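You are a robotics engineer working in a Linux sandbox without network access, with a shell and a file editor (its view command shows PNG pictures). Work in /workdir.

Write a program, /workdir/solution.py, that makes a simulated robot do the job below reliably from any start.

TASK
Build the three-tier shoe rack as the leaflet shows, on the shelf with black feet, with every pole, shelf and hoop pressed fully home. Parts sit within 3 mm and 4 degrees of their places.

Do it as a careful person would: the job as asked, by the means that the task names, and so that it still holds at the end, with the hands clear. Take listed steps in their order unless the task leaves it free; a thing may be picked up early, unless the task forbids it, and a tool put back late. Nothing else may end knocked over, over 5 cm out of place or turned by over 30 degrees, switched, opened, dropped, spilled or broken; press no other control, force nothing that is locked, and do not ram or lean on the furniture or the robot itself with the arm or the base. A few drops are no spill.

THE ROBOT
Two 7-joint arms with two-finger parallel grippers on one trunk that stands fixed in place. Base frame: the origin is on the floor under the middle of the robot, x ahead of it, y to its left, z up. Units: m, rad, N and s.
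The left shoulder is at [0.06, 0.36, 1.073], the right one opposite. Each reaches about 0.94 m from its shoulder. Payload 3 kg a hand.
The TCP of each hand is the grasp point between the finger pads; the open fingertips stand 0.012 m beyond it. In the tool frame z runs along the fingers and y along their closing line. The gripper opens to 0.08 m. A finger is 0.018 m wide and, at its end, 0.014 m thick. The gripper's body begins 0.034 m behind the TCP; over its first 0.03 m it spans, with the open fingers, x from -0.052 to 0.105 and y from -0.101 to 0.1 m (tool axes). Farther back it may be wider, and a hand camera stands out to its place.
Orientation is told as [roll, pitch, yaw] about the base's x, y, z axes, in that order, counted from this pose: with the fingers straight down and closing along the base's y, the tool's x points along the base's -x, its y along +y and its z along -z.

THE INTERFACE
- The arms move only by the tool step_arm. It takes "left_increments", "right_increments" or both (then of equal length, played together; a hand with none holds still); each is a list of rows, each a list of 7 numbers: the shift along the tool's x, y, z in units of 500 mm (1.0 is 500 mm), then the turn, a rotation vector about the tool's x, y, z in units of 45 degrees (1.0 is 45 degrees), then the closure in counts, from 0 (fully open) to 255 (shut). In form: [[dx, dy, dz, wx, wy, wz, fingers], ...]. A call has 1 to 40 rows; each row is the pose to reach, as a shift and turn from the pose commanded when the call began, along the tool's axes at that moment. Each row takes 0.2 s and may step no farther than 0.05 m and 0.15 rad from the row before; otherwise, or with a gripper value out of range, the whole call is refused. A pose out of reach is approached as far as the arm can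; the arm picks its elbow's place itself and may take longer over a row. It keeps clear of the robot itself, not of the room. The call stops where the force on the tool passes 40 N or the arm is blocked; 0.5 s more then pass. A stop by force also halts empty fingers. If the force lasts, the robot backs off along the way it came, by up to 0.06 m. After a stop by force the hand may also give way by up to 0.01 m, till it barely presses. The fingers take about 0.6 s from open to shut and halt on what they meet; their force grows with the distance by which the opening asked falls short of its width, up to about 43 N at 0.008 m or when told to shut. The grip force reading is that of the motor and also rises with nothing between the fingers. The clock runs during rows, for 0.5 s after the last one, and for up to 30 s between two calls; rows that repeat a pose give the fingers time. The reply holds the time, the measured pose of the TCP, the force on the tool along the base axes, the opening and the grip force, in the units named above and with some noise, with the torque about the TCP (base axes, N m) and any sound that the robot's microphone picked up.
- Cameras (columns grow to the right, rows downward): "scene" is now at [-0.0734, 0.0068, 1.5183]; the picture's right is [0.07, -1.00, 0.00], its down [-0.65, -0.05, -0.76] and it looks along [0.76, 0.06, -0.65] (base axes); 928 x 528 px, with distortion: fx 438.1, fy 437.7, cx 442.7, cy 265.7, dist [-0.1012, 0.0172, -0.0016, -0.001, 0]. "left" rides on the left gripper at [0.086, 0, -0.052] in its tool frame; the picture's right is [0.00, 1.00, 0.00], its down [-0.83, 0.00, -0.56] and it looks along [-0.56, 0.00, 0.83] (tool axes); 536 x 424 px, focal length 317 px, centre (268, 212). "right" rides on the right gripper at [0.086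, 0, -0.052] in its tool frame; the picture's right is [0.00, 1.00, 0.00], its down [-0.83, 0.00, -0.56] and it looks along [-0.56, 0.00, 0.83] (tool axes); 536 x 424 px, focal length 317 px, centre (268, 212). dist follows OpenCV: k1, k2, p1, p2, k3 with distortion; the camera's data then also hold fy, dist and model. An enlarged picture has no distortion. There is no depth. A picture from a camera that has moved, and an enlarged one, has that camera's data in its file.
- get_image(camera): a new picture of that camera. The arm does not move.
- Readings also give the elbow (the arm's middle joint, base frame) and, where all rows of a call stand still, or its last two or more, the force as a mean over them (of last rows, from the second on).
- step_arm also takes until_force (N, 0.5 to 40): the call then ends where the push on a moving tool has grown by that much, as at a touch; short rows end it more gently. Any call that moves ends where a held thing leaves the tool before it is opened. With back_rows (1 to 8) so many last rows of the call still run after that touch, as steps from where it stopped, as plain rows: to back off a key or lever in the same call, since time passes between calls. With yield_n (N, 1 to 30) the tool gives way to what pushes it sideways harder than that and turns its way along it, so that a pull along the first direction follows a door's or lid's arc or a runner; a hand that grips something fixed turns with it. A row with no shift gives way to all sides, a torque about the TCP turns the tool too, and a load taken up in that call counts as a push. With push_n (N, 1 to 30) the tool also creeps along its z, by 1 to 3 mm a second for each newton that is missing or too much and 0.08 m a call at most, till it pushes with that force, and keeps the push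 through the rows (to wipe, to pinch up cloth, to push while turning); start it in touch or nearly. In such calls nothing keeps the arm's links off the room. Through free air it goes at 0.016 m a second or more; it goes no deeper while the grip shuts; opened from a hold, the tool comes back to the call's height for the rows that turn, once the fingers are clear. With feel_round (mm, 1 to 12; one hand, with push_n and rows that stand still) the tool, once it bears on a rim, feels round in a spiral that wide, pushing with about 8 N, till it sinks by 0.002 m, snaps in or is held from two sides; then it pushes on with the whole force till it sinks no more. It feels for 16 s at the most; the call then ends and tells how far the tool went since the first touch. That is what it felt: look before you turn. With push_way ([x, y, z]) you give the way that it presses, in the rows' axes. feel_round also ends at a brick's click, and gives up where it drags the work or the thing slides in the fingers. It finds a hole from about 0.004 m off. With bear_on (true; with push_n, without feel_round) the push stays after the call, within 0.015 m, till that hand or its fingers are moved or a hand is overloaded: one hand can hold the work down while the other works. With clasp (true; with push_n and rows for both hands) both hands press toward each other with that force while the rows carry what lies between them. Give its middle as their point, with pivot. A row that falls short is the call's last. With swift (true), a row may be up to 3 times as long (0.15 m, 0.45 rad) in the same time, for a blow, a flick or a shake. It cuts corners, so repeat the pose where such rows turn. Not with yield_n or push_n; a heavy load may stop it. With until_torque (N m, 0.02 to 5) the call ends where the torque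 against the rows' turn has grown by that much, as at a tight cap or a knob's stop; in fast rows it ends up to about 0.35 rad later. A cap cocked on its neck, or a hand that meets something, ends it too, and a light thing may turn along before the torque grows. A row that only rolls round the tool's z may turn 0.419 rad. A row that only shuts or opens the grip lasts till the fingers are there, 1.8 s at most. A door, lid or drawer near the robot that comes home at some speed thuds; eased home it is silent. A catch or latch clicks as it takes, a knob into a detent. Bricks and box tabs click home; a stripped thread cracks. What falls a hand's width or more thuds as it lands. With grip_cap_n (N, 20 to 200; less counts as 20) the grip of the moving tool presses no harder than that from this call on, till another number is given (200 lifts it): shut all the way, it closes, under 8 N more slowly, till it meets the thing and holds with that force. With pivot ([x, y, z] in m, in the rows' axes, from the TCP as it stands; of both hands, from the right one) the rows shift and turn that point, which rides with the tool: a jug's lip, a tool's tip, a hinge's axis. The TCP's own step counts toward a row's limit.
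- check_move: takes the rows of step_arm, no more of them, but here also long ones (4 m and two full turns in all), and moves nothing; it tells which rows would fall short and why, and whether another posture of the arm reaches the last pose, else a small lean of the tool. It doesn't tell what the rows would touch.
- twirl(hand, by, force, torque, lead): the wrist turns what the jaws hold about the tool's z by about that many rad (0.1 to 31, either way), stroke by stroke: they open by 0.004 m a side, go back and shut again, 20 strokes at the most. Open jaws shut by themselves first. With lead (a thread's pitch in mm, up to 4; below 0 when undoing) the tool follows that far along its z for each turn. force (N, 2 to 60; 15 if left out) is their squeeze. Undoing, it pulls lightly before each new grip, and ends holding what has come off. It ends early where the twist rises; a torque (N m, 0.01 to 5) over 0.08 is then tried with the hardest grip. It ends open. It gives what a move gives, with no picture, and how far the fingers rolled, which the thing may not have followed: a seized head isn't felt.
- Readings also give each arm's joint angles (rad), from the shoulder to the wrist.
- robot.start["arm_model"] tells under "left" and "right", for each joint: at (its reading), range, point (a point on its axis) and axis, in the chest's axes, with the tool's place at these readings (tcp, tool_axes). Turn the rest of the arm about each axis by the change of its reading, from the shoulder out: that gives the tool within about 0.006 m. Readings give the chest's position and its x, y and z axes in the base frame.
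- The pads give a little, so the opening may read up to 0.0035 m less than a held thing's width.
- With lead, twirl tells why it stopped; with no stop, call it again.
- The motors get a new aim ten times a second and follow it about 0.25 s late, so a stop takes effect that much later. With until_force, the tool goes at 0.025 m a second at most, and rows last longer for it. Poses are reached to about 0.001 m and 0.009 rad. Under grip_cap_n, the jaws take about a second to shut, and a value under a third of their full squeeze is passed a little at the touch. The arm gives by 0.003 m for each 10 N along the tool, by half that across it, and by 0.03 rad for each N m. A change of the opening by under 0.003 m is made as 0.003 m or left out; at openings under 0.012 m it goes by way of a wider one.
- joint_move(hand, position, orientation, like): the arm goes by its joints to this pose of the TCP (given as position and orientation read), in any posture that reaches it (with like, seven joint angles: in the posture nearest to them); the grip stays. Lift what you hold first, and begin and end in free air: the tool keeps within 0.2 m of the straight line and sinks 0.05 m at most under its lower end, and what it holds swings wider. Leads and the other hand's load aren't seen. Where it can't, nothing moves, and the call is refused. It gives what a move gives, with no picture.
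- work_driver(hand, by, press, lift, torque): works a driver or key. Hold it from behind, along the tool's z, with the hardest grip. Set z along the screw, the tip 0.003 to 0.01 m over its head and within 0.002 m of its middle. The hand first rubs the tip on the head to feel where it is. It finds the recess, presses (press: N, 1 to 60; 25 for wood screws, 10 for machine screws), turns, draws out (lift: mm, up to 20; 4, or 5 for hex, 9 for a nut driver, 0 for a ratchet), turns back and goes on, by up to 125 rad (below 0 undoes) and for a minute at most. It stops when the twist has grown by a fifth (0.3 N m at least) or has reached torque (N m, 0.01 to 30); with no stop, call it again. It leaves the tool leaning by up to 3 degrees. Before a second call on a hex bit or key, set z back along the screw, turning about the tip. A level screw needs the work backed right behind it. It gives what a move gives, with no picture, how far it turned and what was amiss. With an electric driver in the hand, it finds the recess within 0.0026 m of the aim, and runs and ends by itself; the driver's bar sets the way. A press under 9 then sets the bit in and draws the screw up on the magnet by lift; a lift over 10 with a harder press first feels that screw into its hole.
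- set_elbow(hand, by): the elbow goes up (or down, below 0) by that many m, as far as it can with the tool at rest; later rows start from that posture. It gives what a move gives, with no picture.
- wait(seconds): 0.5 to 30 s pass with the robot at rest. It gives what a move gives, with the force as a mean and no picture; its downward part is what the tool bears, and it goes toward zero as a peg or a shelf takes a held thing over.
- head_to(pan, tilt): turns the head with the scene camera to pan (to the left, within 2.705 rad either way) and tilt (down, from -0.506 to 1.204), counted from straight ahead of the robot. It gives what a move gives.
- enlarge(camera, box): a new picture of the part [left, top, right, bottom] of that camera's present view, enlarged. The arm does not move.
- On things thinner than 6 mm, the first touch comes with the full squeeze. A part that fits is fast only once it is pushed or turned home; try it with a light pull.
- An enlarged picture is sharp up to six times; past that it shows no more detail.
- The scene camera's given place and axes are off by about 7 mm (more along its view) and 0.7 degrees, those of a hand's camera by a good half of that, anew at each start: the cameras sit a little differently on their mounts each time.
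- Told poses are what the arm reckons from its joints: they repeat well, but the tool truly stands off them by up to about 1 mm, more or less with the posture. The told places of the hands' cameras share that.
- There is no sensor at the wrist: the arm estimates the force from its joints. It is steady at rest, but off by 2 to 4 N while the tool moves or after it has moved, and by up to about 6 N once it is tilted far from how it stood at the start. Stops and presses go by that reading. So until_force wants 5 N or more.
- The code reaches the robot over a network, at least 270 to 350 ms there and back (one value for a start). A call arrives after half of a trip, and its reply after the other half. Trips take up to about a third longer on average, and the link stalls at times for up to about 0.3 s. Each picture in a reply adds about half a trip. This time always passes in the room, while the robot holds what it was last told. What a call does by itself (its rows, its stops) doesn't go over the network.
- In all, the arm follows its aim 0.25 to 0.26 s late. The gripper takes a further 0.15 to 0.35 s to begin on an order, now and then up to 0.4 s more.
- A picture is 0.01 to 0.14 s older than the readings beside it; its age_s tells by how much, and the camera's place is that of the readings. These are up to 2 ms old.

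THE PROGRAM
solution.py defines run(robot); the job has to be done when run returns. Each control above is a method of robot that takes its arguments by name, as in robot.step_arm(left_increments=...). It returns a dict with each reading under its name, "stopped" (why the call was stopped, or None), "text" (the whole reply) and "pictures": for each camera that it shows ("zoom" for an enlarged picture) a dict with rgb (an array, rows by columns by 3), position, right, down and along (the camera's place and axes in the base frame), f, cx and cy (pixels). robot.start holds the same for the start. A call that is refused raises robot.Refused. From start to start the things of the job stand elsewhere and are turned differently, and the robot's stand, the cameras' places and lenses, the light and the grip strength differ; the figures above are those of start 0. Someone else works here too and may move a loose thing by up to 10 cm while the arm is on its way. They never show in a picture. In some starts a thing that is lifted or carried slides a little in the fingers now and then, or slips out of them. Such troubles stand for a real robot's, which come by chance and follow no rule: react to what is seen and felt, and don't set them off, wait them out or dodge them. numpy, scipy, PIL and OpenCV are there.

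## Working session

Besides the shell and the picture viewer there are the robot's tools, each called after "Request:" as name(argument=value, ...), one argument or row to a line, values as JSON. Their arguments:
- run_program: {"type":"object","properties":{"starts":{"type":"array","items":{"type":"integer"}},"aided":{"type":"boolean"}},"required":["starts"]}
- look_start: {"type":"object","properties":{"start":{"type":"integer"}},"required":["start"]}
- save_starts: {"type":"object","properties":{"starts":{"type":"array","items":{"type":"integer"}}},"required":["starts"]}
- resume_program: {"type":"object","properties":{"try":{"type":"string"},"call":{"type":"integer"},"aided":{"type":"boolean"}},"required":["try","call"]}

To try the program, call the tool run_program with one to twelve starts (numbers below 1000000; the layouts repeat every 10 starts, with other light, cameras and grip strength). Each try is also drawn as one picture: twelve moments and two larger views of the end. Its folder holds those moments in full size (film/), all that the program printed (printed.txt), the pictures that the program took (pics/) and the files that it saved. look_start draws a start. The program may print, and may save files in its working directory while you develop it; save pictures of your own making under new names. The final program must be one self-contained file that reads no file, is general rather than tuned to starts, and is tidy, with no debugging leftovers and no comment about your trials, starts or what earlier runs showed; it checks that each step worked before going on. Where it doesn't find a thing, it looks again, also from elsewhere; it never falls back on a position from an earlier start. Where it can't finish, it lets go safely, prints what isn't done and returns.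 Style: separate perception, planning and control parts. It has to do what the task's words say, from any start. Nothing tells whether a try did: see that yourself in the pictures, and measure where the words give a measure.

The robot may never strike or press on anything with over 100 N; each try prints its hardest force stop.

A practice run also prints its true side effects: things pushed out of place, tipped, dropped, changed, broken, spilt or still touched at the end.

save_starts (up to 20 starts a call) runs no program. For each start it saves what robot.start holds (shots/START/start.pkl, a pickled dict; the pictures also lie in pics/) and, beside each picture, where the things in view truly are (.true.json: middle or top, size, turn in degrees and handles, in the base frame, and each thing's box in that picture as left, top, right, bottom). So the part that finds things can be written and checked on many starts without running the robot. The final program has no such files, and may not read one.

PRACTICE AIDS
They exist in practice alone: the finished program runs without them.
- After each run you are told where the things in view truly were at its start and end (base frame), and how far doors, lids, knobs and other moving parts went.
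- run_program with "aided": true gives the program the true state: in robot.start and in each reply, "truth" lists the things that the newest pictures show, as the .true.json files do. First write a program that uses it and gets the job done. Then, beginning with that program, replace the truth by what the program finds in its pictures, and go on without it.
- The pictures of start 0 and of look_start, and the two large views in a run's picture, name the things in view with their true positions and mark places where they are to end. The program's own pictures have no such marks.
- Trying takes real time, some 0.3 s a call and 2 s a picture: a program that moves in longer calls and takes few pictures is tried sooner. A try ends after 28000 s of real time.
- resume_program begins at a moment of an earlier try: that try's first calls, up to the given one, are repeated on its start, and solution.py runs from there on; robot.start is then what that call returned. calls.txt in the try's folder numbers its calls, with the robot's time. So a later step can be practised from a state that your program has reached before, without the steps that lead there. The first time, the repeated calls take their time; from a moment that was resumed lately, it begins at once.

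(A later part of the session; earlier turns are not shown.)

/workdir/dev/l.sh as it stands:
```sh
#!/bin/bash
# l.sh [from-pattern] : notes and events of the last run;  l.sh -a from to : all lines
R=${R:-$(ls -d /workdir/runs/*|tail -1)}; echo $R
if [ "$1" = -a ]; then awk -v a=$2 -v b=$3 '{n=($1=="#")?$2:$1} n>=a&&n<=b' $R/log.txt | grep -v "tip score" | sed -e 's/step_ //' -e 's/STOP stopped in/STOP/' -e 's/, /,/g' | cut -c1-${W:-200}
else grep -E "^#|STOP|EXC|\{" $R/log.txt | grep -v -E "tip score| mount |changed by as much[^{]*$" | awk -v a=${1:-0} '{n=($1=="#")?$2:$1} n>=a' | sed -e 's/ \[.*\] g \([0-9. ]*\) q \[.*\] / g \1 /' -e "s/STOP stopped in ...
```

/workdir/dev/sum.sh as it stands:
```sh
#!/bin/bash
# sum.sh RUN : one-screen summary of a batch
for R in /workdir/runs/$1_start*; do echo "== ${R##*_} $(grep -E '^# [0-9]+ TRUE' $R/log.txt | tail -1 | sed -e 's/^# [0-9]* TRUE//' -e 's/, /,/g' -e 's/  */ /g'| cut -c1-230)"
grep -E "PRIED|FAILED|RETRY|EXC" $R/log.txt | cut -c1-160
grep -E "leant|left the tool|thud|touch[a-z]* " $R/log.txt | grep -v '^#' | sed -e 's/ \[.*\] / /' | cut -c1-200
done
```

Request:
run_program(
  starts=[13,22,23,30,31,32,24,25,26,27,28,29],
  aided=true,
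)

```text
start 13: the program ran to its end; ended at 1118 s after 663 calls; force stops 0; side effects: none; picture: runs/046_start13/film.png
truly, at the start (base frame, m): footed shelf middle [0.761, -0.034, 0.76], turned -92.0 degrees; grid shelf middle [0.82, 0.416, 0.787], turned 4.0 degrees; wood-topped shelf middle [0.84, -0.494, 0.788], turned 1.0 degrees; copper pole middle [0.605, 0.265, 0.834], turned -90.0 degrees; copper pole middle [0.66, 0.264, 0.834], turned -90.0 degrees; copper pole middle [0.715, 0.264, 0.834], turned -90.0 degrees; copper pole middle [0.77, 0.264, 0.834], turned -90.0 degrees; copper pole middle [0.628, -0.329, 0.834], turned -90.0 degrees; copper pole middle [0.683, -0.329, 0.834], turned -90.0 degrees; copper pole middle [0.738, -0.329, 0.834], turned -90.0 degrees; copper pole middle [0.793, -0.329, 0.834], turned -90.0 degrees; copper hoop middle [0.93, 0.263, 0.802], turned -90.0 degrees; copper hoop middle [0.953, -0.33, 0.802], turned -90.0 degrees; drying block middle [0.833, -0.329, 0.754], turned -90.0 degrees; drying block middle [0.81, 0.263, 0.754], turned -90.0 degrees
truly, at the end (base frame, m): footed shelf middle [0.761, -0.034, 0.759], turned -92.0 degrees; grid shelf middle [0.76, -0.033, 0.952], turned -92.0 degrees; wood-topped shelf middle [0.76, -0.033, 1.145], turned 88.0 degrees; copper pole middle [0.858, 0.204, 1.048], turned -96.0 degrees; copper pole middle [0.682, 0.211, 1.048], turned -22.0 degrees; copper pole middle [0.682, 0.21, 0.857], turned -97.0 degrees; copper pole middle [0.858, 0.203, 0.857], turned -6.0 degrees; copper pole middle [0.838, -0.277, 1.048], turned -85.0 degrees; copper pole middle [0.662, -0.27, 1.048], turned -176.0 degrees; copper pole middle [0.663, -0.271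, 0.857], turned -85.0 degrees; copper pole middle [0.839, -0.277, 0.857], turned -65.0 degrees; copper hoop middle [0.77, 0.207, 1.196], turned -92.0 degrees; copper hoop middle [0.75, -0.274, 1.196], turned -92.0 degrees

start 22: the program ran to its end; ended at 1108 s after 661 calls; force stops 0; side effects: none; picture: runs/046_start22/film.png
truly, at the start (base frame, m): footed shelf middle [0.75, -0.043, 0.76], turned -90.0 degrees; grid shelf middle [0.866, 0.422, 0.787], turned 1.0 degrees; wood-topped shelf middle [0.808, -0.49, 0.788], turned -3.0 degrees; copper pole middle [0.628, 0.26, 0.834], turned -89.0 degrees; copper pole middle [0.683, 0.261, 0.834], turned -89.0 degrees; copper pole middle [0.738, 0.262, 0.834], turned -89.0 degrees; copper pole middle [0.793, 0.262, 0.834], turned -89.0 degrees; copper pole middle [0.63, -0.34, 0.834], turned -90.0 degrees; copper pole middle [0.685, -0.34, 0.834], turned -90.0 degrees; copper pole middle [0.74, -0.34, 0.834], turned -90.0 degrees; copper pole middle [0.795, -0.34, 0.834], turned -90.0 degrees; copper hoop middle [0.953, 0.264, 0.802], turned -89.0 degrees; copper hoop middle [0.955, -0.34, 0.802], turned -90.0 degrees; drying block middle [0.833, 0.263, 0.754], turned -89.0 degrees
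truly, at the end (base frame, m): footed shelf middle [0.749, -0.043, 0.759], turned -90.0 degrees; grid shelf middle [0.748, -0.043, 0.952], turned -90.0 degrees; wood-topped shelf middle [0.747, -0.043, 1.145], turned 90.0 degrees; copper pole middle [0.836, 0.198, 1.048], turned -76.0 degrees; copper pole middle [0.66, 0.198, 1.048], turned -8.0 degrees; copper pole middle [0.66, 0.198, 0.857], turned -96.0 degrees; copper pole middle [0.836, 0.198, 0.857], turned -119.0 degrees; copper pole middle [0.836, -0.283, 1.048], turned -177.0 degrees; copper pole middle [0.66, -0.283, 1.048], turned -177.0 degrees; copper pole middle [0.661, -0.284, 0.857], turned -87.0 degrees; copper pole middle [0.837, -0.283, 0.857], turned -87.0 degrees; copper hoop middle [0.747, 0.198, 1.196], turned -90.0 degrees; copper hoop middle [0.747, -0.283, 1.196], turned -90.0 degrees

start 23: the program ran to its end; ended at 818 s after 523 calls; force stops 0; side effects: sr top is still touched; picture: runs/046_start23/film.png
truly, at the start (base frame, m): footed shelf middle [0.761, -0.034, 0.76], turned -92.0 degrees; grid shelf middle [0.82, 0.416, 0.787], turned 4.0 degrees; wood-topped shelf middle [0.84, -0.494, 0.788], turned 1.0 degrees; copper pole middle [0.605, 0.265, 0.834], turned -90.0 degrees; copper pole middle [0.66, 0.264, 0.834], turned -90.0 degrees; copper pole middle [0.715, 0.264, 0.834], turned -90.0 degrees; copper pole middle [0.77, 0.264, 0.834], turned -90.0 degrees; copper pole middle [0.628, -0.329, 0.834], turned -90.0 degrees; copper pole middle [0.683, -0.329, 0.834], turned -90.0 degrees; copper pole middle [0.738, -0.329, 0.834], turned -90.0 degrees; copper pole middle [0.793, -0.329, 0.834], turned -90.0 degrees; copper hoop middle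 [0.93, 0.263, 0.802], turned -90.0 degrees; copper hoop middle [0.953, -0.33, 0.802], turned -90.0 degrees; drying block middle [0.81, 0.263, 0.754], turned -90.0 degrees
truly, at the end (base frame, m): footed shelf middle [0.76, -0.033, 0.759], turned -92.0 degrees; grid shelf middle [0.76, -0.033, 0.952], turned -92.0 degrees; wood-topped shelf middle [0.76, -0.033, 1.145], turned 88.0 degrees; copper pole middle [0.856, 0.205, 1.048], turned -96.0 degrees; copper pole middle [0.68, 0.21, 1.048], turned -22.0 degrees; copper pole middle [0.68, 0.21, 0.857], turned -97.0 degrees; copper pole middle [0.856, 0.204, 0.857], turned -5.0 degrees; copper pole middle [0.84, -0.276, 1.048], turned -87.0 degrees; copper pole middle [0.664, -0.27, 1.048], turned -177.0 degrees; copper pole middle [0.664, -0.271, 0.857], turned -86.0 degrees; copper pole middle [0.84, -0.277, 0.857], turned -87.0 degrees; copper hoop middle [0.93, 0.263, 0.802], turned -90.0 degrees; copper hoop middle [0.953, -0.33, 0.802], turned -90.0 degrees; drying block middle [0.81, 0.263, 0.754], turned -90.0 degrees
FAILED 520 Trouble('nothing was felt where a part was to be pressed')

start 30: the program ran to its end; ended at 1124 s after 701 calls; force stops 0; side effects: none; picture: runs/046_start30/film.png
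truly, at the start (base frame, m): footed shelf middle [0.791, -0.029, 0.76], turned -93.0 degrees; grid shelf middle [0.827, 0.433, 0.787], turned -2.0 degrees; wood-topped shelf middle [0.844, -0.514, 0.788], turned 0.0 degrees; copper pole middle [0.605, 0.271, 0.834], turned -90.0 degrees; copper pole middle [0.66, 0.271, 0.834], turned -90.0 degrees; copper pole middle [0.715, 0.271, 0.834], turned -90.0 degrees; copper pole middle [0.77, 0.271, 0.834], turned -90.0 degrees; copper pole middle [0.647, -0.353, 0.834], turned -87.0 degrees; copper pole middle [0.702, -0.35, 0.834], turned -87.0 degrees; copper pole middle [0.757, -0.346, 0.834], turned -87.0 degrees; copper pole middle [0.812, -0.343, 0.834], turned -87.0 degrees; copper hoop middle [0.93, 0.272, 0.802], turned -90.0 degrees; copper hoop middle [0.972, -0.334, 0.802], turned -87.0 degrees; drying block middle [0.81, 0.271, 0.754], turned -90.0 degrees
truly, at the end (base frame, m): footed shelf middle [0.79, -0.028, 0.759], turned -93.0 degrees; grid shelf middle [0.79, -0.029, 0.952], turned -93.0 degrees; wood-topped shelf middle [0.789, -0.029, 1.145], turned 87.0 degrees; copper pole middle [0.892, 0.206, 1.048], turned -95.0 degrees; copper pole middle [0.716, 0.216, 1.048], turned -96.0 degrees; copper pole middle [0.716, 0.217, 0.857], turned -96.0 degrees; copper pole middle [0.892, 0.206, 0.857], turned -95.0 degrees; copper pole middle [0.863, -0.274, 1.048], turned -83.0 degrees; copper pole middle [0.687, -0.264, 1.048], turned -175.0 degrees; copper pole middle [0.688, -0.264, 0.857], turned -82.0 degrees; copper pole middle [0.864, -0.274, 0.857], turned -175.0 degrees; copper hoop middle [0.804, 0.211, 1.196], turned -93.0 degrees; copper hoop middle [0.775, -0.269, 1.196], turned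 -93.0 degrees

start 31: the program ran to its end; ended at 1110 s after 677 calls; force stops 0; side effects: none; picture: runs/046_start31/film.png
truly, at the start (base frame, m): footed shelf middle [0.765, -0.035, 0.76], turned -90.0 degrees; grid shelf middle [0.855, 0.427, 0.787], turned 0.0 degrees; wood-topped shelf middle [0.795, -0.51, 0.788], turned 2.0 degrees; copper pole middle [0.607, 0.271, 0.834], turned -91.0 degrees; copper pole middle [0.662, 0.27, 0.834], turned -91.0 degrees; copper pole middle [0.717, 0.268, 0.834], turned -91.0 degrees; copper pole middle [0.772, 0.267, 0.834], turned -91.0 degrees; copper pole middle [0.643, -0.328, 0.834], turned -92.0 degrees; copper pole middle [0.698, -0.33, 0.834], turned -92.0 degrees; copper pole middle [0.753, -0.331, 0.834], turned -92.0 degrees; copper pole middle [0.808, -0.333, 0.834], turned -92.0 degrees; copper hoop middle [0.932, 0.262, 0.802], turned -91.0 degrees; copper hoop middle [0.968, -0.337, 0.802], turned -92.0 degrees; drying block middle [0.812, 0.266, 0.754], turned -91.0 degrees; drying block middle [0.848, -0.334, 0.754], turned -92.0 degrees; drying rest middle [0.855, 0.427, 0.762], turned -90.0 degrees
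truly, at the end (base frame, m): footed shelf middle [0.764, -0.036, 0.759], turned -90.0 degrees; grid shelf middle [0.764, -0.036, 0.952], turned -90.0 degrees; wood-topped shelf middle [0.764, -0.036, 1.145], turned 90.0 degrees; copper pole middle [0.853, 0.204, 1.048], turned -97.0 degrees; copper pole middle [0.677, 0.205, 1.048], turned -8.0 degrees; copper pole middle [0.677, 0.205, 0.857], turned -98.0 degrees; copper pole middle [0.853, 0.204, 0.857], turned -121.0 degrees; copper pole middle [0.851, -0.277, 1.048], turned -89.0 degrees; copper pole middle [0.675, -0.276, 1.048], turned -177.0 degrees; copper pole middle [0.675, -0.276, 0.857], turned -88.0 degrees; copper pole middle [0.851, -0.277, 0.857], turned -65.0 degrees; copper hoop middle [0.764, 0.204, 1.196], turned -90.0 degrees; copper hoop middle [0.763, -0.277, 1.196], turned -90.0 degrees

start 32: the program ran to its end; ended at 1180 s after 728 calls; force stops 0; side effects: none; picture: runs/046_start32/film.png
truly, at the start (base frame, m): footed shelf middle [0.75, -0.043, 0.76], turned -90.0 degrees; grid shelf middle [0.866, 0.423, 0.787], turned 1.0 degrees; wood-topped shelf middle [0.808, -0.489, 0.788], turned -3.0 degrees; copper pole middle [0.628, 0.261, 0.834], turned -89.0 degrees; copper pole middle [0.683, 0.261, 0.834], turned -89.0 degrees; copper pole middle [0.738, 0.262, 0.834], turned -89.0 degrees; copper pole middle [0.793, 0.263, 0.834], turned -89.0 degrees; copper pole middle [0.63, -0.34, 0.834], turned -90.0 degrees; copper pole middle [0.685, -0.34, 0.834], turned -90.0 degrees; copper pole middle [0.74, -0.34, 0.834], turned -90.0 degrees; copper pole middle [0.795, -0.34, 0.834], turned -90.0 degrees; copper hoop middle [0.953, 0.264, 0.802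], turned -89.0 degrees; copper hoop middle [0.955, -0.34, 0.802], turned -90.0 degrees
truly, at the end (base frame, m): footed shelf middle [0.749, -0.043, 0.759], turned -90.0 degrees; grid shelf middle [0.748, -0.042, 0.952], turned -90.0 degrees; wood-topped shelf middle [0.748, -0.042, 1.146], turned 90.0 degrees; copper pole middle [0.835, 0.199, 1.048], turned -6.0 degrees; copper pole middle [0.659, 0.198, 1.048], turned -7.0 degrees; copper pole middle [0.659, 0.198, 0.857], turned -97.0 degrees; copper pole middle [0.835, 0.199, 0.857], turned -119.0 degrees; copper pole middle [0.837, -0.282, 1.049], turned -177.0 degrees; copper pole middle [0.661, -0.283, 1.048], turned -176.0 degrees; copper pole middle [0.662, -0.283, 0.857], turned -86.0 degrees; copper pole middle [0.838, -0.282, 0.857], turned -87.0 degrees; copper hoop middle [0.746, 0.198, 1.197], turned -90.0 degrees; copper hoop middle [0.749, -0.283, 1.197], turned -90.0 degrees

start 24: the program ran to its end; ended at 1116 s after 691 calls; force stops 0; side effects: none; picture: runs/046_start24/film.png
truly, at the start (base frame, m): footed shelf middle [0.765, -0.035, 0.76], turned -90.0 degrees; grid shelf middle [0.85, 0.422, 0.787], turned 0.0 degrees; wood-topped shelf middle [0.85, -0.492, 0.788], turned 0.0 degrees; copper pole middle [0.63, 0.27, 0.834], turned -90.0 degrees; copper pole middle [0.685, 0.27, 0.834], turned -90.0 degrees; copper pole middle [0.74, 0.27, 0.834], turned -90.0 degrees; copper pole middle [0.795, 0.27, 0.834], turned -90.0 degrees; copper pole middle [0.63, -0.34, 0.834], turned -90.0 degrees; copper pole middle [0.685, -0.34, 0.834], turned -90.0 degrees; copper pole middle [0.74, -0.34, 0.834], turned -90.0 degrees; copper pole middle [0.795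, -0.34, 0.834], turned -90.0 degrees; copper hoop middle [0.955, 0.27, 0.802], turned -90.0 degrees; copper hoop middle [0.955, -0.34, 0.802], turned -90.0 degrees; drying block middle [0.835, 0.27, 0.754], turned -90.0 degrees; drying rest middle [0.85, 0.422, 0.762], turned -90.0 degrees
truly, at the end (base frame, m): footed shelf middle [0.764, -0.035, 0.759], turned -90.0 degrees; grid shelf middle [0.764, -0.036, 0.952], turned -90.0 degrees; wood-topped shelf middle [0.763, -0.036, 1.145], turned 90.0 degrees; copper pole middle [0.853, 0.204, 1.048], turned -95.0 degrees; copper pole middle [0.677, 0.205, 1.048], turned -7.0 degrees; copper pole middle [0.677, 0.205, 0.857], turned -97.0 degrees; copper pole middle [0.853, 0.205, 0.857], turned -6.0 degrees; copper pole middle [0.85, -0.277, 1.048], turned -87.0 degrees; copper pole middle [0.674, -0.276, 1.048], turned -177.0 degrees; copper pole middle [0.675, -0.276, 0.857], turned -86.0 degrees; copper pole middle [0.851, -0.276, 0.857], turned -63.0 degrees; copper hoop middle [0.765, 0.205, 1.196], turned -90.0 degrees; copper hoop middle [0.761, -0.276, 1.196], turned -90.0 degrees

start 25: the program ran to its end; ended at 1093 s after 678 calls; force stops 0; side effects: none; picture: runs/046_start25/film.png
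truly, at the start (base frame, m): footed shelf middle [0.765, -0.035, 0.76], turned -90.0 degrees; grid shelf middle [0.85, 0.422, 0.787], turned 0.0 degrees; wood-topped shelf middle [0.85, -0.492, 0.788], turned 0.0 degrees; copper pole middle [0.63, 0.27, 0.834], turned -90.0 degrees; copper pole middle [0.685, 0.27, 0.834], turned -90.0 degrees; copper pole middle [0.74, 0.27, 0.834], turned -90.0 degrees; copper pole middle [0.795, 0.27, 0.834], turned -90.0 degrees; copper pole middle [0.63, -0.34, 0.834], turned -90.0 degrees; copper pole middle [0.685, -0.34, 0.834], turned -90.0 degrees; copper pole middle [0.74, -0.34, 0.834], turned -90.0 degrees; copper pole middle [0.795, -0.34, 0.834], turned -90.0 degrees; copper hoop middle [0.955, 0.27, 0.802], turned -90.0 degrees; copper hoop middle [0.955, -0.34, 0.802], turned -90.0 degrees; drying block middle [0.835, 0.27, 0.754], turned -90.0 degrees; drying rest middle [0.85, 0.422, 0.762], turned -90.0 degrees; drying block middle [0.835, -0.34, 0.754], turned -90.0 degrees
truly, at the end (base frame, m): footed shelf middle [0.764, -0.037, 0.759], turned -90.0 degrees; grid shelf middle [0.763, -0.037, 0.952], turned -90.0 degrees; wood-topped shelf middle [0.763, -0.037, 1.145], turned 90.0 degrees; copper pole middle [0.852, 0.203, 1.048], turned -95.0 degrees; copper pole middle [0.676, 0.203, 1.048], turned -7.0 degrees; copper pole middle [0.676, 0.203, 0.857], turned -97.0 degrees; copper pole middle [0.852, 0.203, 0.857], turned -119.0 degrees; copper pole middle [0.851, -0.278, 1.048], turned -88.0 degrees; copper pole middle [0.675, -0.278, 1.048], turned -176.0 degrees; copper pole middle [0.676, -0.278, 0.857], turned -87.0 degrees; copper pole middle [0.852, -0.278, 0.857], turned -63.0 degrees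; copper hoop middle [0.764, 0.203, 1.196], turned -90.0 degrees; copper hoop middle [0.762, -0.278, 1.196], turned -90.0 degrees

start 26: the program ran to its end; ended at 1144 s after 674 calls; force stops 0; side effects: none; picture: runs/046_start26/film.png
truly, at the start (base frame, m): footed shelf middle [0.765, -0.035, 0.76], turned -90.0 degrees; grid shelf middle [0.85, 0.422, 0.787], turned 0.0 degrees; wood-topped shelf middle [0.85, -0.492, 0.788], turned 0.0 degrees; copper pole middle [0.63, 0.27, 0.834], turned -90.0 degrees; copper pole middle [0.685, 0.27, 0.834], turned -90.0 degrees; copper pole middle [0.74, 0.27, 0.834], turned -90.0 degrees; copper pole middle [0.795, 0.27, 0.834], turned -90.0 degrees; copper pole middle [0.63, -0.34, 0.834], turned -90.0 degrees; copper pole middle [0.685, -0.34, 0.834], turned -90.0 degrees; copper pole middle [0.74, -0.34, 0.834], turned -90.0 degrees; copper pole middle [0.795, -0.34, 0.834], turned -90.0 degrees; copper hoop middle [0.955, 0.27, 0.802], turned -90.0 degrees; copper hoop middle [0.955, -0.34, 0.802], turned -90.0 degrees; drying block middle [0.835, -0.34, 0.754], turned -90.0 degrees; drying block middle [0.835, 0.27, 0.754], turned -90.0 degrees
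truly, at the end (base frame, m): footed shelf middle [0.765, -0.034, 0.759], turned -90.0 degrees; grid shelf middle [0.765, -0.034, 0.952], turned -90.0 degrees; wood-topped shelf middle [0.764, -0.034, 1.145], turned 90.0 degrees; copper pole middle [0.853, 0.206, 1.048], turned -96.0 degrees; copper pole middle [0.677, 0.207, 1.048], turned -7.0 degrees; copper pole middle [0.677, 0.207, 0.857], turned -97.0 degrees; copper pole middle [0.853, 0.206, 0.857], turned -6.0 degrees; copper pole middle [0.852, -0.275, 1.048], turned -87.0 degrees; copper pole middle [0.676, -0.274, 1.048], turned -176.0 degrees; copper pole middle [0.676, -0.274, 0.857], turned -86.0 degrees; copper pole middle [0.852, -0.275, 0.857], turned -63.0 degrees; copper hoop middle [0.765, 0.206, 1.196], turned -90.0 degrees; copper hoop middle [0.763, -0.275, 1.196], turned -90.0 degrees

start 27: the program ran to its end; ended at 1058 s after 675 calls; force stops 0; side effects: none; picture: runs/046_start27/film.png
truly, at the start (base frame, m): footed shelf middle [0.765, -0.035, 0.76], turned -90.0 degrees; grid shelf middle [0.85, 0.422, 0.787], turned 0.0 degrees; wood-topped shelf middle [0.85, -0.492, 0.788], turned 0.0 degrees; copper pole middle [0.63, 0.27, 0.834], turned -90.0 degrees; copper pole middle [0.685, 0.27, 0.834], turned -90.0 degrees; copper pole middle [0.74, 0.27, 0.834], turned -90.0 degrees; copper pole middle [0.795, 0.27, 0.834], turned -90.0 degrees; copper pole middle [0.63, -0.34, 0.834], turned -90.0 degrees; copper pole middle [0.685, -0.34, 0.834], turned -90.0 degrees; copper pole middle [0.74, -0.34, 0.834], turned -90.0 degrees; copper pole middle [0.795, -0.34, 0.834], turned -90.0 degrees; copper hoop middle [0.955, 0.27, 0.802], turned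 -90.0 degrees; copper hoop middle [0.955, -0.34, 0.802], turned -90.0 degrees; drying block middle [0.835, 0.27, 0.754], turned -90.0 degrees; drying rest middle [0.85, 0.422, 0.762], turned -90.0 degrees
truly, at the end (base frame, m): footed shelf middle [0.765, -0.034, 0.759], turned -90.0 degrees; grid shelf middle [0.764, -0.034, 0.952], turned -90.0 degrees; wood-topped shelf middle [0.764, -0.034, 1.145], turned 90.0 degrees; copper pole middle [0.852, 0.206, 1.048], turned -96.0 degrees; copper pole middle [0.676, 0.206, 1.048], turned -7.0 degrees; copper pole middle [0.677, 0.206, 0.857], turned -97.0 degrees; copper pole middle [0.853, 0.206, 0.857], turned -5.0 degrees; copper pole middle [0.852, -0.275, 1.048], turned -87.0 degrees; copper pole middle [0.676, -0.275, 1.048], turned -176.0 degrees; copper pole middle [0.676, -0.275, 0.857], turned -86.0 degrees; copper pole middle [0.852, -0.275, 0.857], turned -63.0 degrees; copper hoop middle [0.764, 0.206, 1.196], turned -90.0 degrees; copper hoop middle [0.764, -0.275, 1.196], turned -90.0 degrees

start 28: the program ran to its end; ended at 1091 s after 663 calls; force stops 0; side effects: none; picture: runs/046_start28/film.png
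truly, at the start (base frame, m): footed shelf middle [0.765, -0.035, 0.76], turned -90.0 degrees; grid shelf middle [0.85, 0.422, 0.787], turned 0.0 degrees; wood-topped shelf middle [0.85, -0.492, 0.788], turned 0.0 degrees; copper pole middle [0.63, 0.27, 0.834], turned -90.0 degrees; copper pole middle [0.685, 0.27, 0.834], turned -90.0 degrees; copper pole middle [0.74, 0.27, 0.834], turned -90.0 degrees; copper pole middle [0.795, 0.27, 0.834], turned -90.0 degrees; copper pole middle [0.63, -0.34, 0.834], turned -90.0 degrees; copper pole middle [0.685, -0.34, 0.834], turned -90.0 degrees; copper pole middle [0.74, -0.34, 0.834], turned -90.0 degrees; copper pole middle [0.795, -0.34, 0.834], turned -90.0 degrees; copper hoop middle [0.955, 0.27, 0.802], turned -90.0 degrees; copper hoop middle [0.955, -0.34, 0.802], turned -90.0 degrees
truly, at the end (base frame, m): footed shelf middle [0.764, -0.036, 0.759], turned -90.0 degrees; grid shelf middle [0.764, -0.036, 0.952], turned -90.0 degrees; wood-topped shelf middle [0.764, -0.036, 1.145], turned 90.0 degrees; copper pole middle [0.852, 0.205, 1.048], turned -95.0 degrees; copper pole middle [0.676, 0.204, 1.048], turned -7.0 degrees; copper pole middle [0.676, 0.205, 0.857], turned -97.0 degrees; copper pole middle [0.852, 0.205, 0.857], turned -6.0 degrees; copper pole middle [0.852, -0.277, 1.048], turned -87.0 degrees; copper pole middle [0.676, -0.277, 1.048], turned -176.0 degrees; copper pole middle [0.677, -0.277, 0.857], turned -86.0 degrees; copper pole middle [0.853, -0.276, 0.857], turned -63.0 degrees; copper hoop middle [0.764, 0.204, 1.196], turned -90.0 degrees; copper hoop middle [0.764, -0.277, 1.196], turned -90.0 degrees

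start 29: the program ran to its end; ended at 1090 s after 682 calls; force stops 0; side effects: none; picture: runs/046_start29/film.png
truly, at the start (base frame, m): footed shelf middle [0.765, -0.035, 0.76], turned -90.0 degrees; grid shelf middle [0.85, 0.422, 0.787], turned 0.0 degrees; wood-topped shelf middle [0.85, -0.492, 0.788], turned 0.0 degrees; copper pole middle [0.63, 0.27, 0.834], turned -90.0 degrees; copper pole middle [0.685, 0.27, 0.834], turned -90.0 degrees; copper pole middle [0.74, 0.27, 0.834], turned -90.0 degrees; copper pole middle [0.795, 0.27, 0.834], turned -90.0 degrees; copper pole middle [0.63, -0.34, 0.834], turned -90.0 degrees; copper pole middle [0.685, -0.34, 0.834], turned -90.0 degrees; copper pole middle [0.74, -0.34, 0.834], turned -90.0 degrees; copper pole middle [0.795, -0.34, 0.834], turned -90.0 degrees; copper hoop middle [0.955, 0.27, 0.802], turned -90.0 degrees; copper hoop middle [0.955, -0.34, 0.802], turned -90.0 degrees; drying block middle [0.835, -0.34, 0.754], turned -90.0 degrees
truly, at the end (base frame, m): footed shelf middle [0.764, -0.035, 0.759], turned -90.0 degrees; grid shelf middle [0.764, -0.035, 0.952], turned -90.0 degrees; wood-topped shelf middle [0.764, -0.035, 1.145], turned 90.0 degrees; copper pole middle [0.852, 0.206, 1.048], turned -95.0 degrees; copper pole middle [0.676, 0.206, 1.048], turned -7.0 degrees; copper pole middle [0.676, 0.206, 0.857], turned -97.0 degrees; copper pole middle [0.852, 0.206, 0.857], turned -6.0 degrees; copper pole middle [0.851, -0.276, 1.048], turned -87.0 degrees; copper pole middle [0.675, -0.275, 1.048], turned -176.0 degrees; copper pole middle [0.676, -0.276, 0.857], turned -86.0 degrees; copper pole middle [0.852, -0.276, 0.857], turned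 -63.0 degrees; copper hoop middle [0.764, 0.206, 1.196], turned -90.0 degrees; copper hoop middle [0.763, -0.275, 1.196], turned -90.0 degrees
```

```bash
cd /workdir; dev/sum.sh 046 | grep -v "^==" | tr '\n' ';' | cut -c1-1500; echo; R=runs/046_start23 dev/l.sh -a 478 522 | sed -e 's/q \[[^]]*\]//' | cut -c1-150; R=runs/046_start32 dev/l.sh | grep -E "press|TRUE|top |heard|enter|RETRY" | cut -c1-170
```

```text
# 309 RETRY straighten;# 315 RETRY straighten;# 391 RETRY straighten;# 520 FAILED y", line 1944, in run;# 299 RETRY straighten;# 432 PRIED 0.0013;# 137 RETRY straighten;# 403 RETRY located [ 0.7954 -0.4916  0.8039] [ 0.9997  0.0237 -0.    ];# 158 RETRY located [0.7978 0.4314 0.8053] [0.9921 0.1257 0.    ];# 391 RETRY located [ 0.8036 -0.4923  0.8044] [0.9999 0.0169 0.    ];# 313 RETRY straighten;# 348 RETRY straighten;# 424 RETRY straighten;

runs/046_start23
478 r 749.4 [0.8366,-0.2525,1.1848] [0.0,0.389,-3.073] F [2.3,0.1,5.4] M [-0.19,-0.15,0.06] g 0.0 34.6   
479 r 750.8 [0.8357,-0.2526,1.1836] [0.0,0.386,-3.075] F [3.3,0.7,11.6] M [-0.23,-0.1,0.04] g 0.0 33.7   
480 r 752.2 [0.8361,-0.2527,1.1808] [-0.002,0.387,-3.074] F [1.9,-0.3,15.1] M [-0.16,-0.01,0.09] g 0.0 34.1   
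481 r 753.6 [0.8356,-0.2525,1.1807] [-0.002,0.391,-3.067] F [2.6,-0.7,21.6] M [-0.16,-0.03,0.09] g 0.0 34.0   
482 r 755.0 [0.8362,-0.2523,1.1806] [0.004,0.386,-3.07] F [1.0,0.0,27.6] M [-0.15,-0.03,0.03] g 0.0 33.8   
483 r 756.2 [0.836,-0.2524,1.1805] [-0.008,0.386,-3.075] F [3.5,-1.2,29.9] M [-0.09,0.03,0.03] g 0.0 34.1   
484 r 757.2 [0.8364,-0.2522,1.1802] [0.002,0.384,-3.07] F [1.3,-0.1,30.3] M [-0.12,-0.04,0.1] g 0.0 34.4   
485 r 758.2 [0.8361,-0.2525,1.1801] [0.002,0.388,-3.072] F [2.9,0.9,32.3] M [-0.12,-0.07,0.03] g 0.0 34.0   
486 r 760.0 [0.8362,-0.2525,1.1804] [0.0,0.382,-3.072] F [1.1,0.6,2.0] M [-0.18,-0.16,0.08] g 0.0 33.8   
# 486 press_on False -0.0008
487 r 761.1 [0.8369,-0.2525,1.1995] [0.0,0.38,-3.072] F [-0.4,-0.1,-0.2] M [-0.05,-0.15,0.09] g 0.0 33.9   
488 r 762.1 [0.836,-0.2524,1.2231] [-0.001,0.38,-3.072] F [-0.5,1.4,-0.5] M [-0.19,-0.18,0.0] g 0.0 34.4   
489 joint r 764.0 [0.6723,-0.2486,1.2233] [-0.002,0.002,-3.047] F [0.6,0.3,-0.2] M [0.04,0.0,0.17] g 0.0 34.1   
490 r 765.0 [0.673,-0.2485,1.2098] [-0.001,0.0,-3.056] F [-1.7,-0.3,0.3] M [0.05,-0.19,0.09] g 0.0 33.8   
491 r 766.0 [0.6732,-0.2484,1.2009] [-0.001,0.0,-3.056] F [-1.3,1.1,1.4] M [-0.19,-0.1,0.01] g 0.0 34.0   
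492 r 769.7 [0.6731,-0.2483,1.1801] [-0.001,0.0,-3.056] F [0.1,0.4,0.3] M [-0.21,0.02,0.09] g 0.0 34.0  STOP row 14 (right hand): the force on the too
493 r 771.1 [0.6727,-0.2485,1.1797] [-0.001,0.002,-3.056] F [-0.3,0.2,5.7] M [-0.19,0.04,0.1] g 0.0 34.2   
494 r 772.5 [0.6729,-0.2482,1.1786] [0.0,0.0,-3.051] F [-0.6,-0.7,12.5] M [-0.14,0.11,0.12] g 0.0 34.2   
495 r 773.9 [0.6729,-0.2485,1.1779] [-0.002,0.004,-3.058] F [-0.9,0.1,18.8] M [-0.18,0.13,0.18] g 0.0 33.3   
496 r 775.3 [0.6729,-0.2485,1.1778] [-0.002,0.007,-3.058] F [-0.7,0.0,27.2] M [-0.2,0.21,0.21] g 0.0 34.0   
497 r 776.5 [0.673,-0.2484,1.1777] [0.005,0.005,-3.058] F [-0.9,-0.4,30.3] M [-0.16,0.14,0.16] g 0.0 33.8   
498 r 777.5 [0.6734,-0.2485,1.1777] [0.001,0.002,-3.051] F [-0.9,-1.3,32.7] M [-0.07,0.05,0.08] g 0.0 33.7   
499 r 779.3 [0.6732,-0.2484,1.178] [0.005,-0.002,-3.051] F [0.7,-0.3,-0.4] M [-0.05,0.08,0.08] g 0.0 33.9   
# 499 press_on False -0.0010
500 r 780.3 [0.6729,-0.2485,1.1975] [0.005,-0.004,-3.051] F [0.3,1.0,-1.2] M [-0.08,-0.02,0.05] g 0.0 33.8   
501 r 781.3 [0.673,-0.2487,1.2243] [0.005,-0.002,-3.051] F [-0.7,-0.3,-2.0] M [-0.13,-0.08,0.24] g 0.0 34.2   
502 joint r 786.0 [0.3798,-0.4699,1.2495] [0.0,-0.265,-0.005] F [1.8,0.8,0.7] M [-0.2,0.21,0.14] g 0.0 33.9   
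503 l 787.4 [0.3802,0.4702,1.2498] [0.002,-0.258,-0.001] F [-0.1,-1.0,0.5] M [0.01,0.06,-0.07] g 0.0 33.9   
504 joint l 792.0 [0.6849,0.1913,1.2237] [0.0,0.0,3.011] F [0.6,-0.6,1.1] M [-0.03,0.2,-0.01] g 0.0 34.1   
505 l 793.0 [0.6847,0.1913,1.209] [0.0,0.0,3.013] F [0.3,-0.7,1.3] M [0.03,0.06,-0.01] g 0.0 34.1   
506 l 794.0 [0.6848,0.1911,1.2007] [0.0,0.0,3.004] F [0.9,-0.9,2.0] M [0.05,0.25,-0.03] g 0.0 33.1   
507 l 797.6 [0.6849,0.1909,1.18] [0.0,0.0,3.004] F [0.5,-0.6,2.2] M [-0.07,0.22,-0.03] g 0.0 34.1  STOP row 14 (left hand): the force on the tool chan
508 l 799.0 [0.6847,0.1908,1.1797] [0.0,0.003,3.004] F [0.5,-0.5,9.6] M [-0.05,0.29,-0.03] g 0.0 33.7   
509 l 800.4 [0.6845,0.1905,1.1786] [0.0,0.005,3.004] F [0.5,-0.5,15.0] M [-0.03,0.32,-0.02] g 0.0 34.2   
510 l 801.8 [0.6845,0.1908,1.1764] [0.003,0.005,3.002] F [0.2,-2.0,20.1] M [-0.03,0.27,-0.05] g 0.0 34.2   
511 l 803.2 [0.6848,0.1909,1.1764] [-0.002,0.002,3.002] F [-0.4,-1.4,27.1] M [-0.08,0.21,-0.06] g 0.0 34.0   
512 l 804.4 [0.6849,0.1909,1.1763] [0.002,0.004,3.008] F [-0.9,-1.2,31.8] M [-0.05,0.19,-0.15] g 0.0 34.0   
513 l 805.4 [0.6848,0.1909,1.1762] [-0.002,0.003,3.008] F [-0.7,-1.6,36.0] M [-0.01,0.26,-0.06] g 0.0 33.6   
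514 l 807.2 [0.685,0.1907,1.1764] [0.0,0.0,3.007] F [-0.3,-0.7,4.5] M [-0.06,0.09,-0.1] g 0.0 34.5   
# 514 press_on False -0.0025
515 l 808.2 [0.6851,0.1908,1.1952] [0.0,-0.002,3.007] F [-0.1,-0.1,0.8] M [-0.08,0.04,-0.19] g 0.0 33.8   
516 l 809.2 [0.6853,0.1911,1.2239] [0.0,-0.002,3.007] F [1.4,0.1,0.3] M [-0.01,0.24,-0.2] g 0.0 34.0   
517 joint l 810.9 [0.8475,0.1869,1.2238] [-0.001,0.483,3.033] F [0.1,-0.9,0.0] M [0.01,0.12,-0.13] g 0.0 33.9   
518 l 811.9 [0.847,0.1866,1.211] [-0.003,0.494,3.033] F [1.3,0.7,0.3] M [-0.1,0.32,-0.11] g 0.0 34.0   
519 l 812.9 [0.8465,0.186,1.2027] [0.009,0.485,3.038] F [1.2,1.0,0.8] M [-0.1,0.31,-0.13] g 0.0 33.8   
520 l 816.7 [0.8466,0.1868,1.1789] [0.008,0.492,3.038] F [1.3,0.2,7.0] M [-0.06,0.22,-0.09] g 0.0 34.6   
# 520 FAILED y",line 1944,in run
# 31 TRUE ready base [ 0.75  -0.043  0.76 ] -90.0
# 48 enter 0.0050 [ 0.0007  0.0004 -0.005 ] [ 0.0009 -0.      0.183 ]
57 step_ l 92.3 g 0.0221 42.4  {'heard': 'snap'}
# 58 press True [-0.0003 -0.0002  0.1724]
# 61 top [ 0.0004 -0.0012  0.    ]
# 78 enter 0.0063 [ 0.0004  0.0001 -0.0063] [-0.      0.0007  0.1817]
84 step_ l 130.9 g 0.0226 41.8  {'heard': 'snap'}
# 85 press True [-0.0005  0.0001  0.1719]
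# 88 top [-0.     -0.0001  0.    ]
# 106 enter 0.0053 [ 0.0006 -0.0001 -0.0053] [-0.0019 -0.0001  0.1827]
116 step_ r 179.3 g 0.0226 41.7  {'heard': 'snap'}
# 117 press True [0.     0.0012 0.1728]
# 120 top [0.0001 0.0012 0.    ]
# 137 enter 0.0062 [ 0.0009  0.0007 -0.0062] [0.0001 0.0002 0.1818]
143 step_ r 219.6 g 0.0226 42.0  {'heard': 'snap'}
# 144 press True [-0.      0.0003  0.1718]
# 147 top [-0.0003  0.0007  0.    ]
# 150 TRUE poles1 base [ 0.749 -0.043  0.76 ] -90.0 poles4 [-0.2,0.5,857.0] zmax 0.857
# 231 press_on False -0.0003
# 247 press_on False -0.0007
# 264 press_on False -0.0001
# 277 press_on False -0.0004
# 281 TRUE shelf1 base [ 0.749 -0.043  0.76 ] -90.0 poles4 [-0.5,0.0,857.0] zmax 0.857 grid [0.0,0.0,952.0]
# 296 enter 0.0004 [-0.0013 -0.0002 -0.0004] [-0.0016 -0.0006  0.1876]
# 303 enter 0.0064 [ 0.0009  0.0003 -0.0064] [ 0.0002 -0.0002  0.1816]
309 step_ l 495.2 g 0.0216 42.3  {'heard': 'snap'}
# 310 press True [0.0007 0.0003 0.1709]
# 313 top [-0.0029  0.0001  0.    ]
# 313 RETRY straighten
# 319 press True [-0.0011 -0.0001  0.172 ]
# 322 top [-0.0011 -0.0004  0.    ]
# 339 enter 0.0079 [ 0.0016 -0.0002 -0.0079] [-0.001  -0.0009  0.1801]
344 step_ l 550.4 g 0.0216 42.2  {'heard': 'snap'}
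# 345 press True [ 0.0004 -0.0005  0.1707]
# 348 top [-0.0021 -0.0003  0.    ]
# 348 RETRY straighten
# 355 press True [-0.0007  0.0001  0.1718]
# 358 top [-0.0014 -0.0001  0.    ]
# 377 enter 0.0057 [ 0.0002 -0.0006 -0.0057] [-0.0008  0.0009  0.1823]
393 step_ r 626.2 g 0.0216 42.4  {'heard': 'snap'}
# 394 press True [0.0015 0.0002 0.1723]
# 397 top [0.0013 0.0003 0.    ]
# 414 enter 0.0062 [ 0.0002  0.0001 -0.0062] [0.0001 0.0006 0.1818]
420 step_ r 671.4 g 0.0216 42.1  {'heard': 'snap'}
# 421 press True [ 0.0008 -0.0003  0.1712]
# 424 top [-0.0021 -0.0002  0.    ]
# 424 RETRY straighten
# 429 press True [-0.0007  0.0002  0.1716]
# 432 top [-0.001   0.0006  0.    ]
# 435 TRUE poles2 base [ 0.749 -0.043  0.76 ] -90.0 poles4 [0.0,0.0,857.0] zmax 0.857 poles4 [0.0,0.0,1048.2] zmax 1.049 grid [0.0,0.0,952.0]
# 518 press_on False 0.0006
# 532 press_on False -0.0012
# 547 press_on False -0.0013
# 561 press_on False -0.0017
# 565 TRUE shelf2 base [ 0.749 -0.043  0.759] -90.0 poles4 [-0.5,0.0,857.0] zmax 0.857 poles4 [-0.5,0.3,1048.2] zmax 1.049 grid [0.0,0.0,952.0] wood [0.0,0.0,1146.0]
# 599 press False [[-0.0026  0.0005 -0.0165]
613 step_ l 993.5 g 0.0 30.4  {'heard': 'snap'}
# 614 press_on True -0.0021
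# 627 press_on False -0.0029
# 642 press_on False -0.0029
# 646 TRUE hoopleft base [ 0.749 -0.043  0.759] -90.0 poles4 [-1.0,0.5,857.0] zmax 0.857 poles4 [-1.5,0.5,1048.2] zmax 1.049 grid [-1.0,1.0,952.0] wood [-2.0,1.0,1146.0] 
# 683 press False [[-0.0033 -0.     -0.0177]
696 step_ r 1128.5 g 0.0 32.2  {'heard': 'snap'}
# 697 press_on True -0.0008
# 710 press_on False -0.0023
# 724 press_on False -0.0019
# 728 TRUE hoopright base [ 0.749 -0.043  0.759] -90.0 poles4 [-0.5,1.0,857.0] zmax 0.857 poles4 [-1.0,1.0,1048.2] zmax 1.049 grid [-1.0,1.0,952.0] wood [-1.0,1.0,1146.0]
```

```bash
cd /workdir; R=runs/046_start32 dev/l.sh -a 377 394 | sed -e 's/q \[[^]]*\]//' -e 's/M \[[^]]*\]//' | cut -c1-120;  R=runs/046_start32 dev/l.sh -a 508 560 | sed -e 's/q \[[^]]*\]//' -e 's/M \[[^]]*\]//'| awk '/^#/{print; next} {print $1,$2,$4,$7}' | tr '\n' ' ' | sed -e 's/\[[0-9.]*,[-0-9.]*,\([0-9.]*\)\] \[[-0-9.]*,[-0-9.]*,\([-0-9.]*\)\]/\1:\2/g' -e 's/#/\n#/g'; echo; for R in runs/04[56]_*; do echo "${R##*_} $(grep -E '^# [0-9]+ press_on' $R/log.txt | awk '{printf "%.1f ", $5*1000}')"; done
```

```text
runs/046_start32
377 r 603.8 [0.8367,-0.2821,1.1351] [-0.004,-0.363,0.054] F [1.7,-0.5,0.4]  g 0.0216 42.3  STOP row 15 (right hand): the
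# 377 enter 0.0057 [ 0.0002 -0.0006 -0.0057] [-0.0008  0.0009  0.1823]
378 r 604.9 [0.8381,-0.2828,1.1351] [0.0,-0.356,0.054] F [1.9,0.1,-2.0]  g 0.0216 41.9   
379 r 606.4 [0.8376,-0.2826,1.1351] [-0.002,-0.36,0.054] F [1.6,-0.3,5.1]  g 0.0216 41.8   
380 r 607.8 [0.8381,-0.2827,1.1329] [0.0,-0.358,0.054] F [0.7,0.3,7.7]  g 0.0216 42.3   
381 r 609.3 [0.8378,-0.2828,1.1303] [0.0,-0.359,0.054] F [-0.4,1.4,12.6]  g 0.0216 41.5   
382 r 610.8 [0.8383,-0.2826,1.1293] [-0.003,-0.36,0.049] F [0.4,0.3,18.0]  g 0.0216 41.9   
383 r 612.4 [0.8377,-0.2831,1.1279] [0.002,-0.365,0.055] F [0.9,-0.7,21.4]  g 0.0216 42.4   
384 r 613.6 [0.8385,-0.2827,1.126] [-0.002,-0.356,0.056] F [1.0,0.0,23.7]  g 0.0216 42.0   
385 r 614.9 [0.838,-0.2829,1.1259] [-0.002,-0.36,0.056] F [0.6,0.2,27.6]  g 0.0216 41.6   
386 r 616.0 [0.838,-0.283,1.1258] [0.0,-0.358,0.056] F [1.2,-0.9,28.5]  g 0.0216 42.0   
387 r 617.0 [0.838,-0.283,1.1257] [0.0,-0.36,0.051] F [1.0,-0.6,30.4]  g 0.0216 42.3   
388 r 618.9 [0.8381,-0.283,1.1257] [0.0,-0.357,0.049] F [0.4,0.2,-0.2]  g 0.0216 42.1   
389 r 620.4 [0.8378,-0.2829,1.1256] [0.0,-0.36,0.049] F [0.6,-1.2,7.2]  g 0.0216 41.7   
390 r 621.8 [0.8382,-0.2827,1.1255] [-0.002,-0.359,0.05] F [-0.9,-1.3,13.5]  g 0.0216 42.3   
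391 r 623.3 [0.8375,-0.2829,1.1254] [0.0,-0.366,0.049] F [-0.5,-1.5,20.0]  g 0.0216 41.8   
392 r 624.8 [0.8383,-0.2826,1.1253] [-0.002,-0.363,0.051] F [-0.5,-1.1,24.9]  g 0.0216 41.7   
393 r 626.2 [0.8383,-0.2837,1.1249] [0.004,-0.363,0.049] F [-1.3,-1.0,29.9]  g 0.0216 42.4   {'heard': 'snap'}
394 r 628.1 [0.8389,-0.2828,1.1251] [-0.002,-0.358,0.051] F [0.5,0.9,0.0]  g 0.0216 42.2   
# 394 press True [0.0015 0.0002 0.1723]
runs/046_start32    508 r 1.202:0.2 509 r 1.1847:0.3 510 r 1.1845:6.0 511 r 1.1829:9.2 512 r 1.1811:14.4 513 r 1.181:21.0 514 r 1.1809:25.9 515 r 1.1808:30.1 516 r 1.1807:31.5 517 r 1.1806:32.8 518 r 1.1808:1.0 
# 518 press_on False 0.0006 519 r 1.2015:0.1 520 r 1.2221:-1.7 521 joint 835.4 F 522 r 1.2084:0.6 523 r 1.1995:0.4 524 r 1.2003:-0.7 525 r 1.1798:0.2 526 r 1.1794:6.2 527 r 1.1786:14.0 528 r 1.1771:20.0 529 r 1.177:26.8 530 r 1.1769:30.5 531 r 1.1768:33.1 532 r 1.1771:0.4 
# 532 press_on False -0.0012 533 r 1.1968:-0.3 534 r 1.2233:0.1 535 joint 859.4 F 536 l 1.2499:0.7 537 joint 865.6 F 538 l 1.2087:-0.1 539 l 1.1997:0.2 540 l 1.179:1.0 541 l 1.1788:8.4 542 l 1.1779:14.8 543 l 1.1767:20.1 544 l 1.1766:27.5 545 l 1.1768:30.9 546 l 1.1767:33.7 547 l 1.1769:0.7 
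# 547 press_on False -0.0013 548 l 1.1967:-1.3 549 l 1.2229:1.0 550 joint 885.7 F 551 l 1.2101:0.5 552 l 1.2024:1.4 553 l 1.1798:2.0 554 l 1.1796:8.1 555 l 1.1793:14.0 556 l 1.1789:19.3 557 l 1.1788:25.9 558 l 1.1787:30.2 559 l 1.1786:32.6 560 l 1.1785:34.1 
start13 
start14 -0.3 -0.8 -1.4 -1.5 -1.4 -2.0 -2.3 -1.7 -2.1 -3.1 -2.8 -2.0 -3.3 -3.1 
start15 -0.0 -0.2 -0.6 -0.5 -0.7 -1.1 -1.0 -0.7 -1.0 -2.0 -2.1 -1.5 -2.5 -2.4 
start16 -0.4 -0.7 -1.1 -1.2 -0.9 -1.8 -1.8 -1.3 -1.0 -3.1 -2.6 -2.0 -2.9 -2.7 
start17 1.1 1.0 -1.1 -1.1 -1.4 -1.6 -0.4 0.1 -0.4 -1.7 -1.0 -2.2 -2.7 -2.9 
start18 0.2 0.0 -0.1 -0.4 -0.2 -0.8 -1.1 -0.9 -1.5 -2.2 -2.2 -1.2 -2.0 -2.1 
start19 -0.2 -0.5 0.3 -0.1 0.0 -0.6 -1.5 -1.4 -1.8 -2.7 -2.5 -1.2 -1.8 -1.7 
start20 1.0 0.9 0.4 0.5 0.5 -0.2 -0.6 -0.1 -0.8 -1.5 -1.3 -0.3 -1.6 -1.3 
start21 -0.0 -0.4 -1.3 -1.5 -1.5 -2.0 -1.5 -1.0 -1.9 -2.8 -2.4 -2.2 -3.3 -3.1 
start22 
start13 0.1 -0.4 -0.3 -0.6 -0.7 -1.3 -1.4 -1.2 -1.6 -2.9 -2.2 -1.6 -2.5 -2.3 
start22 0.5 0.8 -0.5 -1.0 -0.7 -1.3 -0.7 -0.3 -0.8 -1.9 -1.5 -1.8 -2.8 -2.4 
start23 -1.1 -1.5 -0.1 -0.6 -0.8 -1.0 -2.5 
start24 -0.8 -1.5 -0.4 -0.3 -0.4 -1.0 -2.2 -2.2 -2.8 -3.6 -3.1 -0.7 -2.0 -2.0 
start25 0.8 0.0 0.0 -0.3 -0.2 -0.6 -0.9 -0.8 -1.0 -1.9 -1.7 -0.8 -2.0 -1.8 
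start26 -0.5 -0.7 -1.4 -1.5 -1.6 -2.1 -2.1 -1.6 -2.4 -3.0 -2.8 -2.7 -3.2 -3.3 
start27 0.3 0.2 -1.2 -1.1 -1.1 -1.7 -0.9 -0.9 -1.4 -2.0 -1.6 -2.3 -2.9 -3.1 
start28 -0.9 -1.6 0.1 -0.1 -0.1 -0.7 -2.1 -2.5 -3.1 -3.2 -3.5 -1.2 -1.7 -1.7 
start29 1.2 -0.3 -0.1 -0.6 -0.4 -1.1 -0.9 -1.0 -2.3 -2.4 -2.5 -1.7 -2.5 -2.3 
start30 0.2 -0.0 -0.8 -1.0 -0.9 -1.2 -1.2 -1.0 -1.8 -2.6 -2.4 -1.7 -2.6 -2.6 
start31 -0.5 -1.0 -0.2 -0.3 -0.1 -1.0 -1.9 -1.7 -2.7 -3.2 -3.0 -1.1 -2.1 -1.7 
start32 -0.3 -0.7 -0.1 -0.4 0.6 -1.2 -1.3 -1.7 -2.1 -2.9 -2.9 -0.8 -2.3 -1.9 
```

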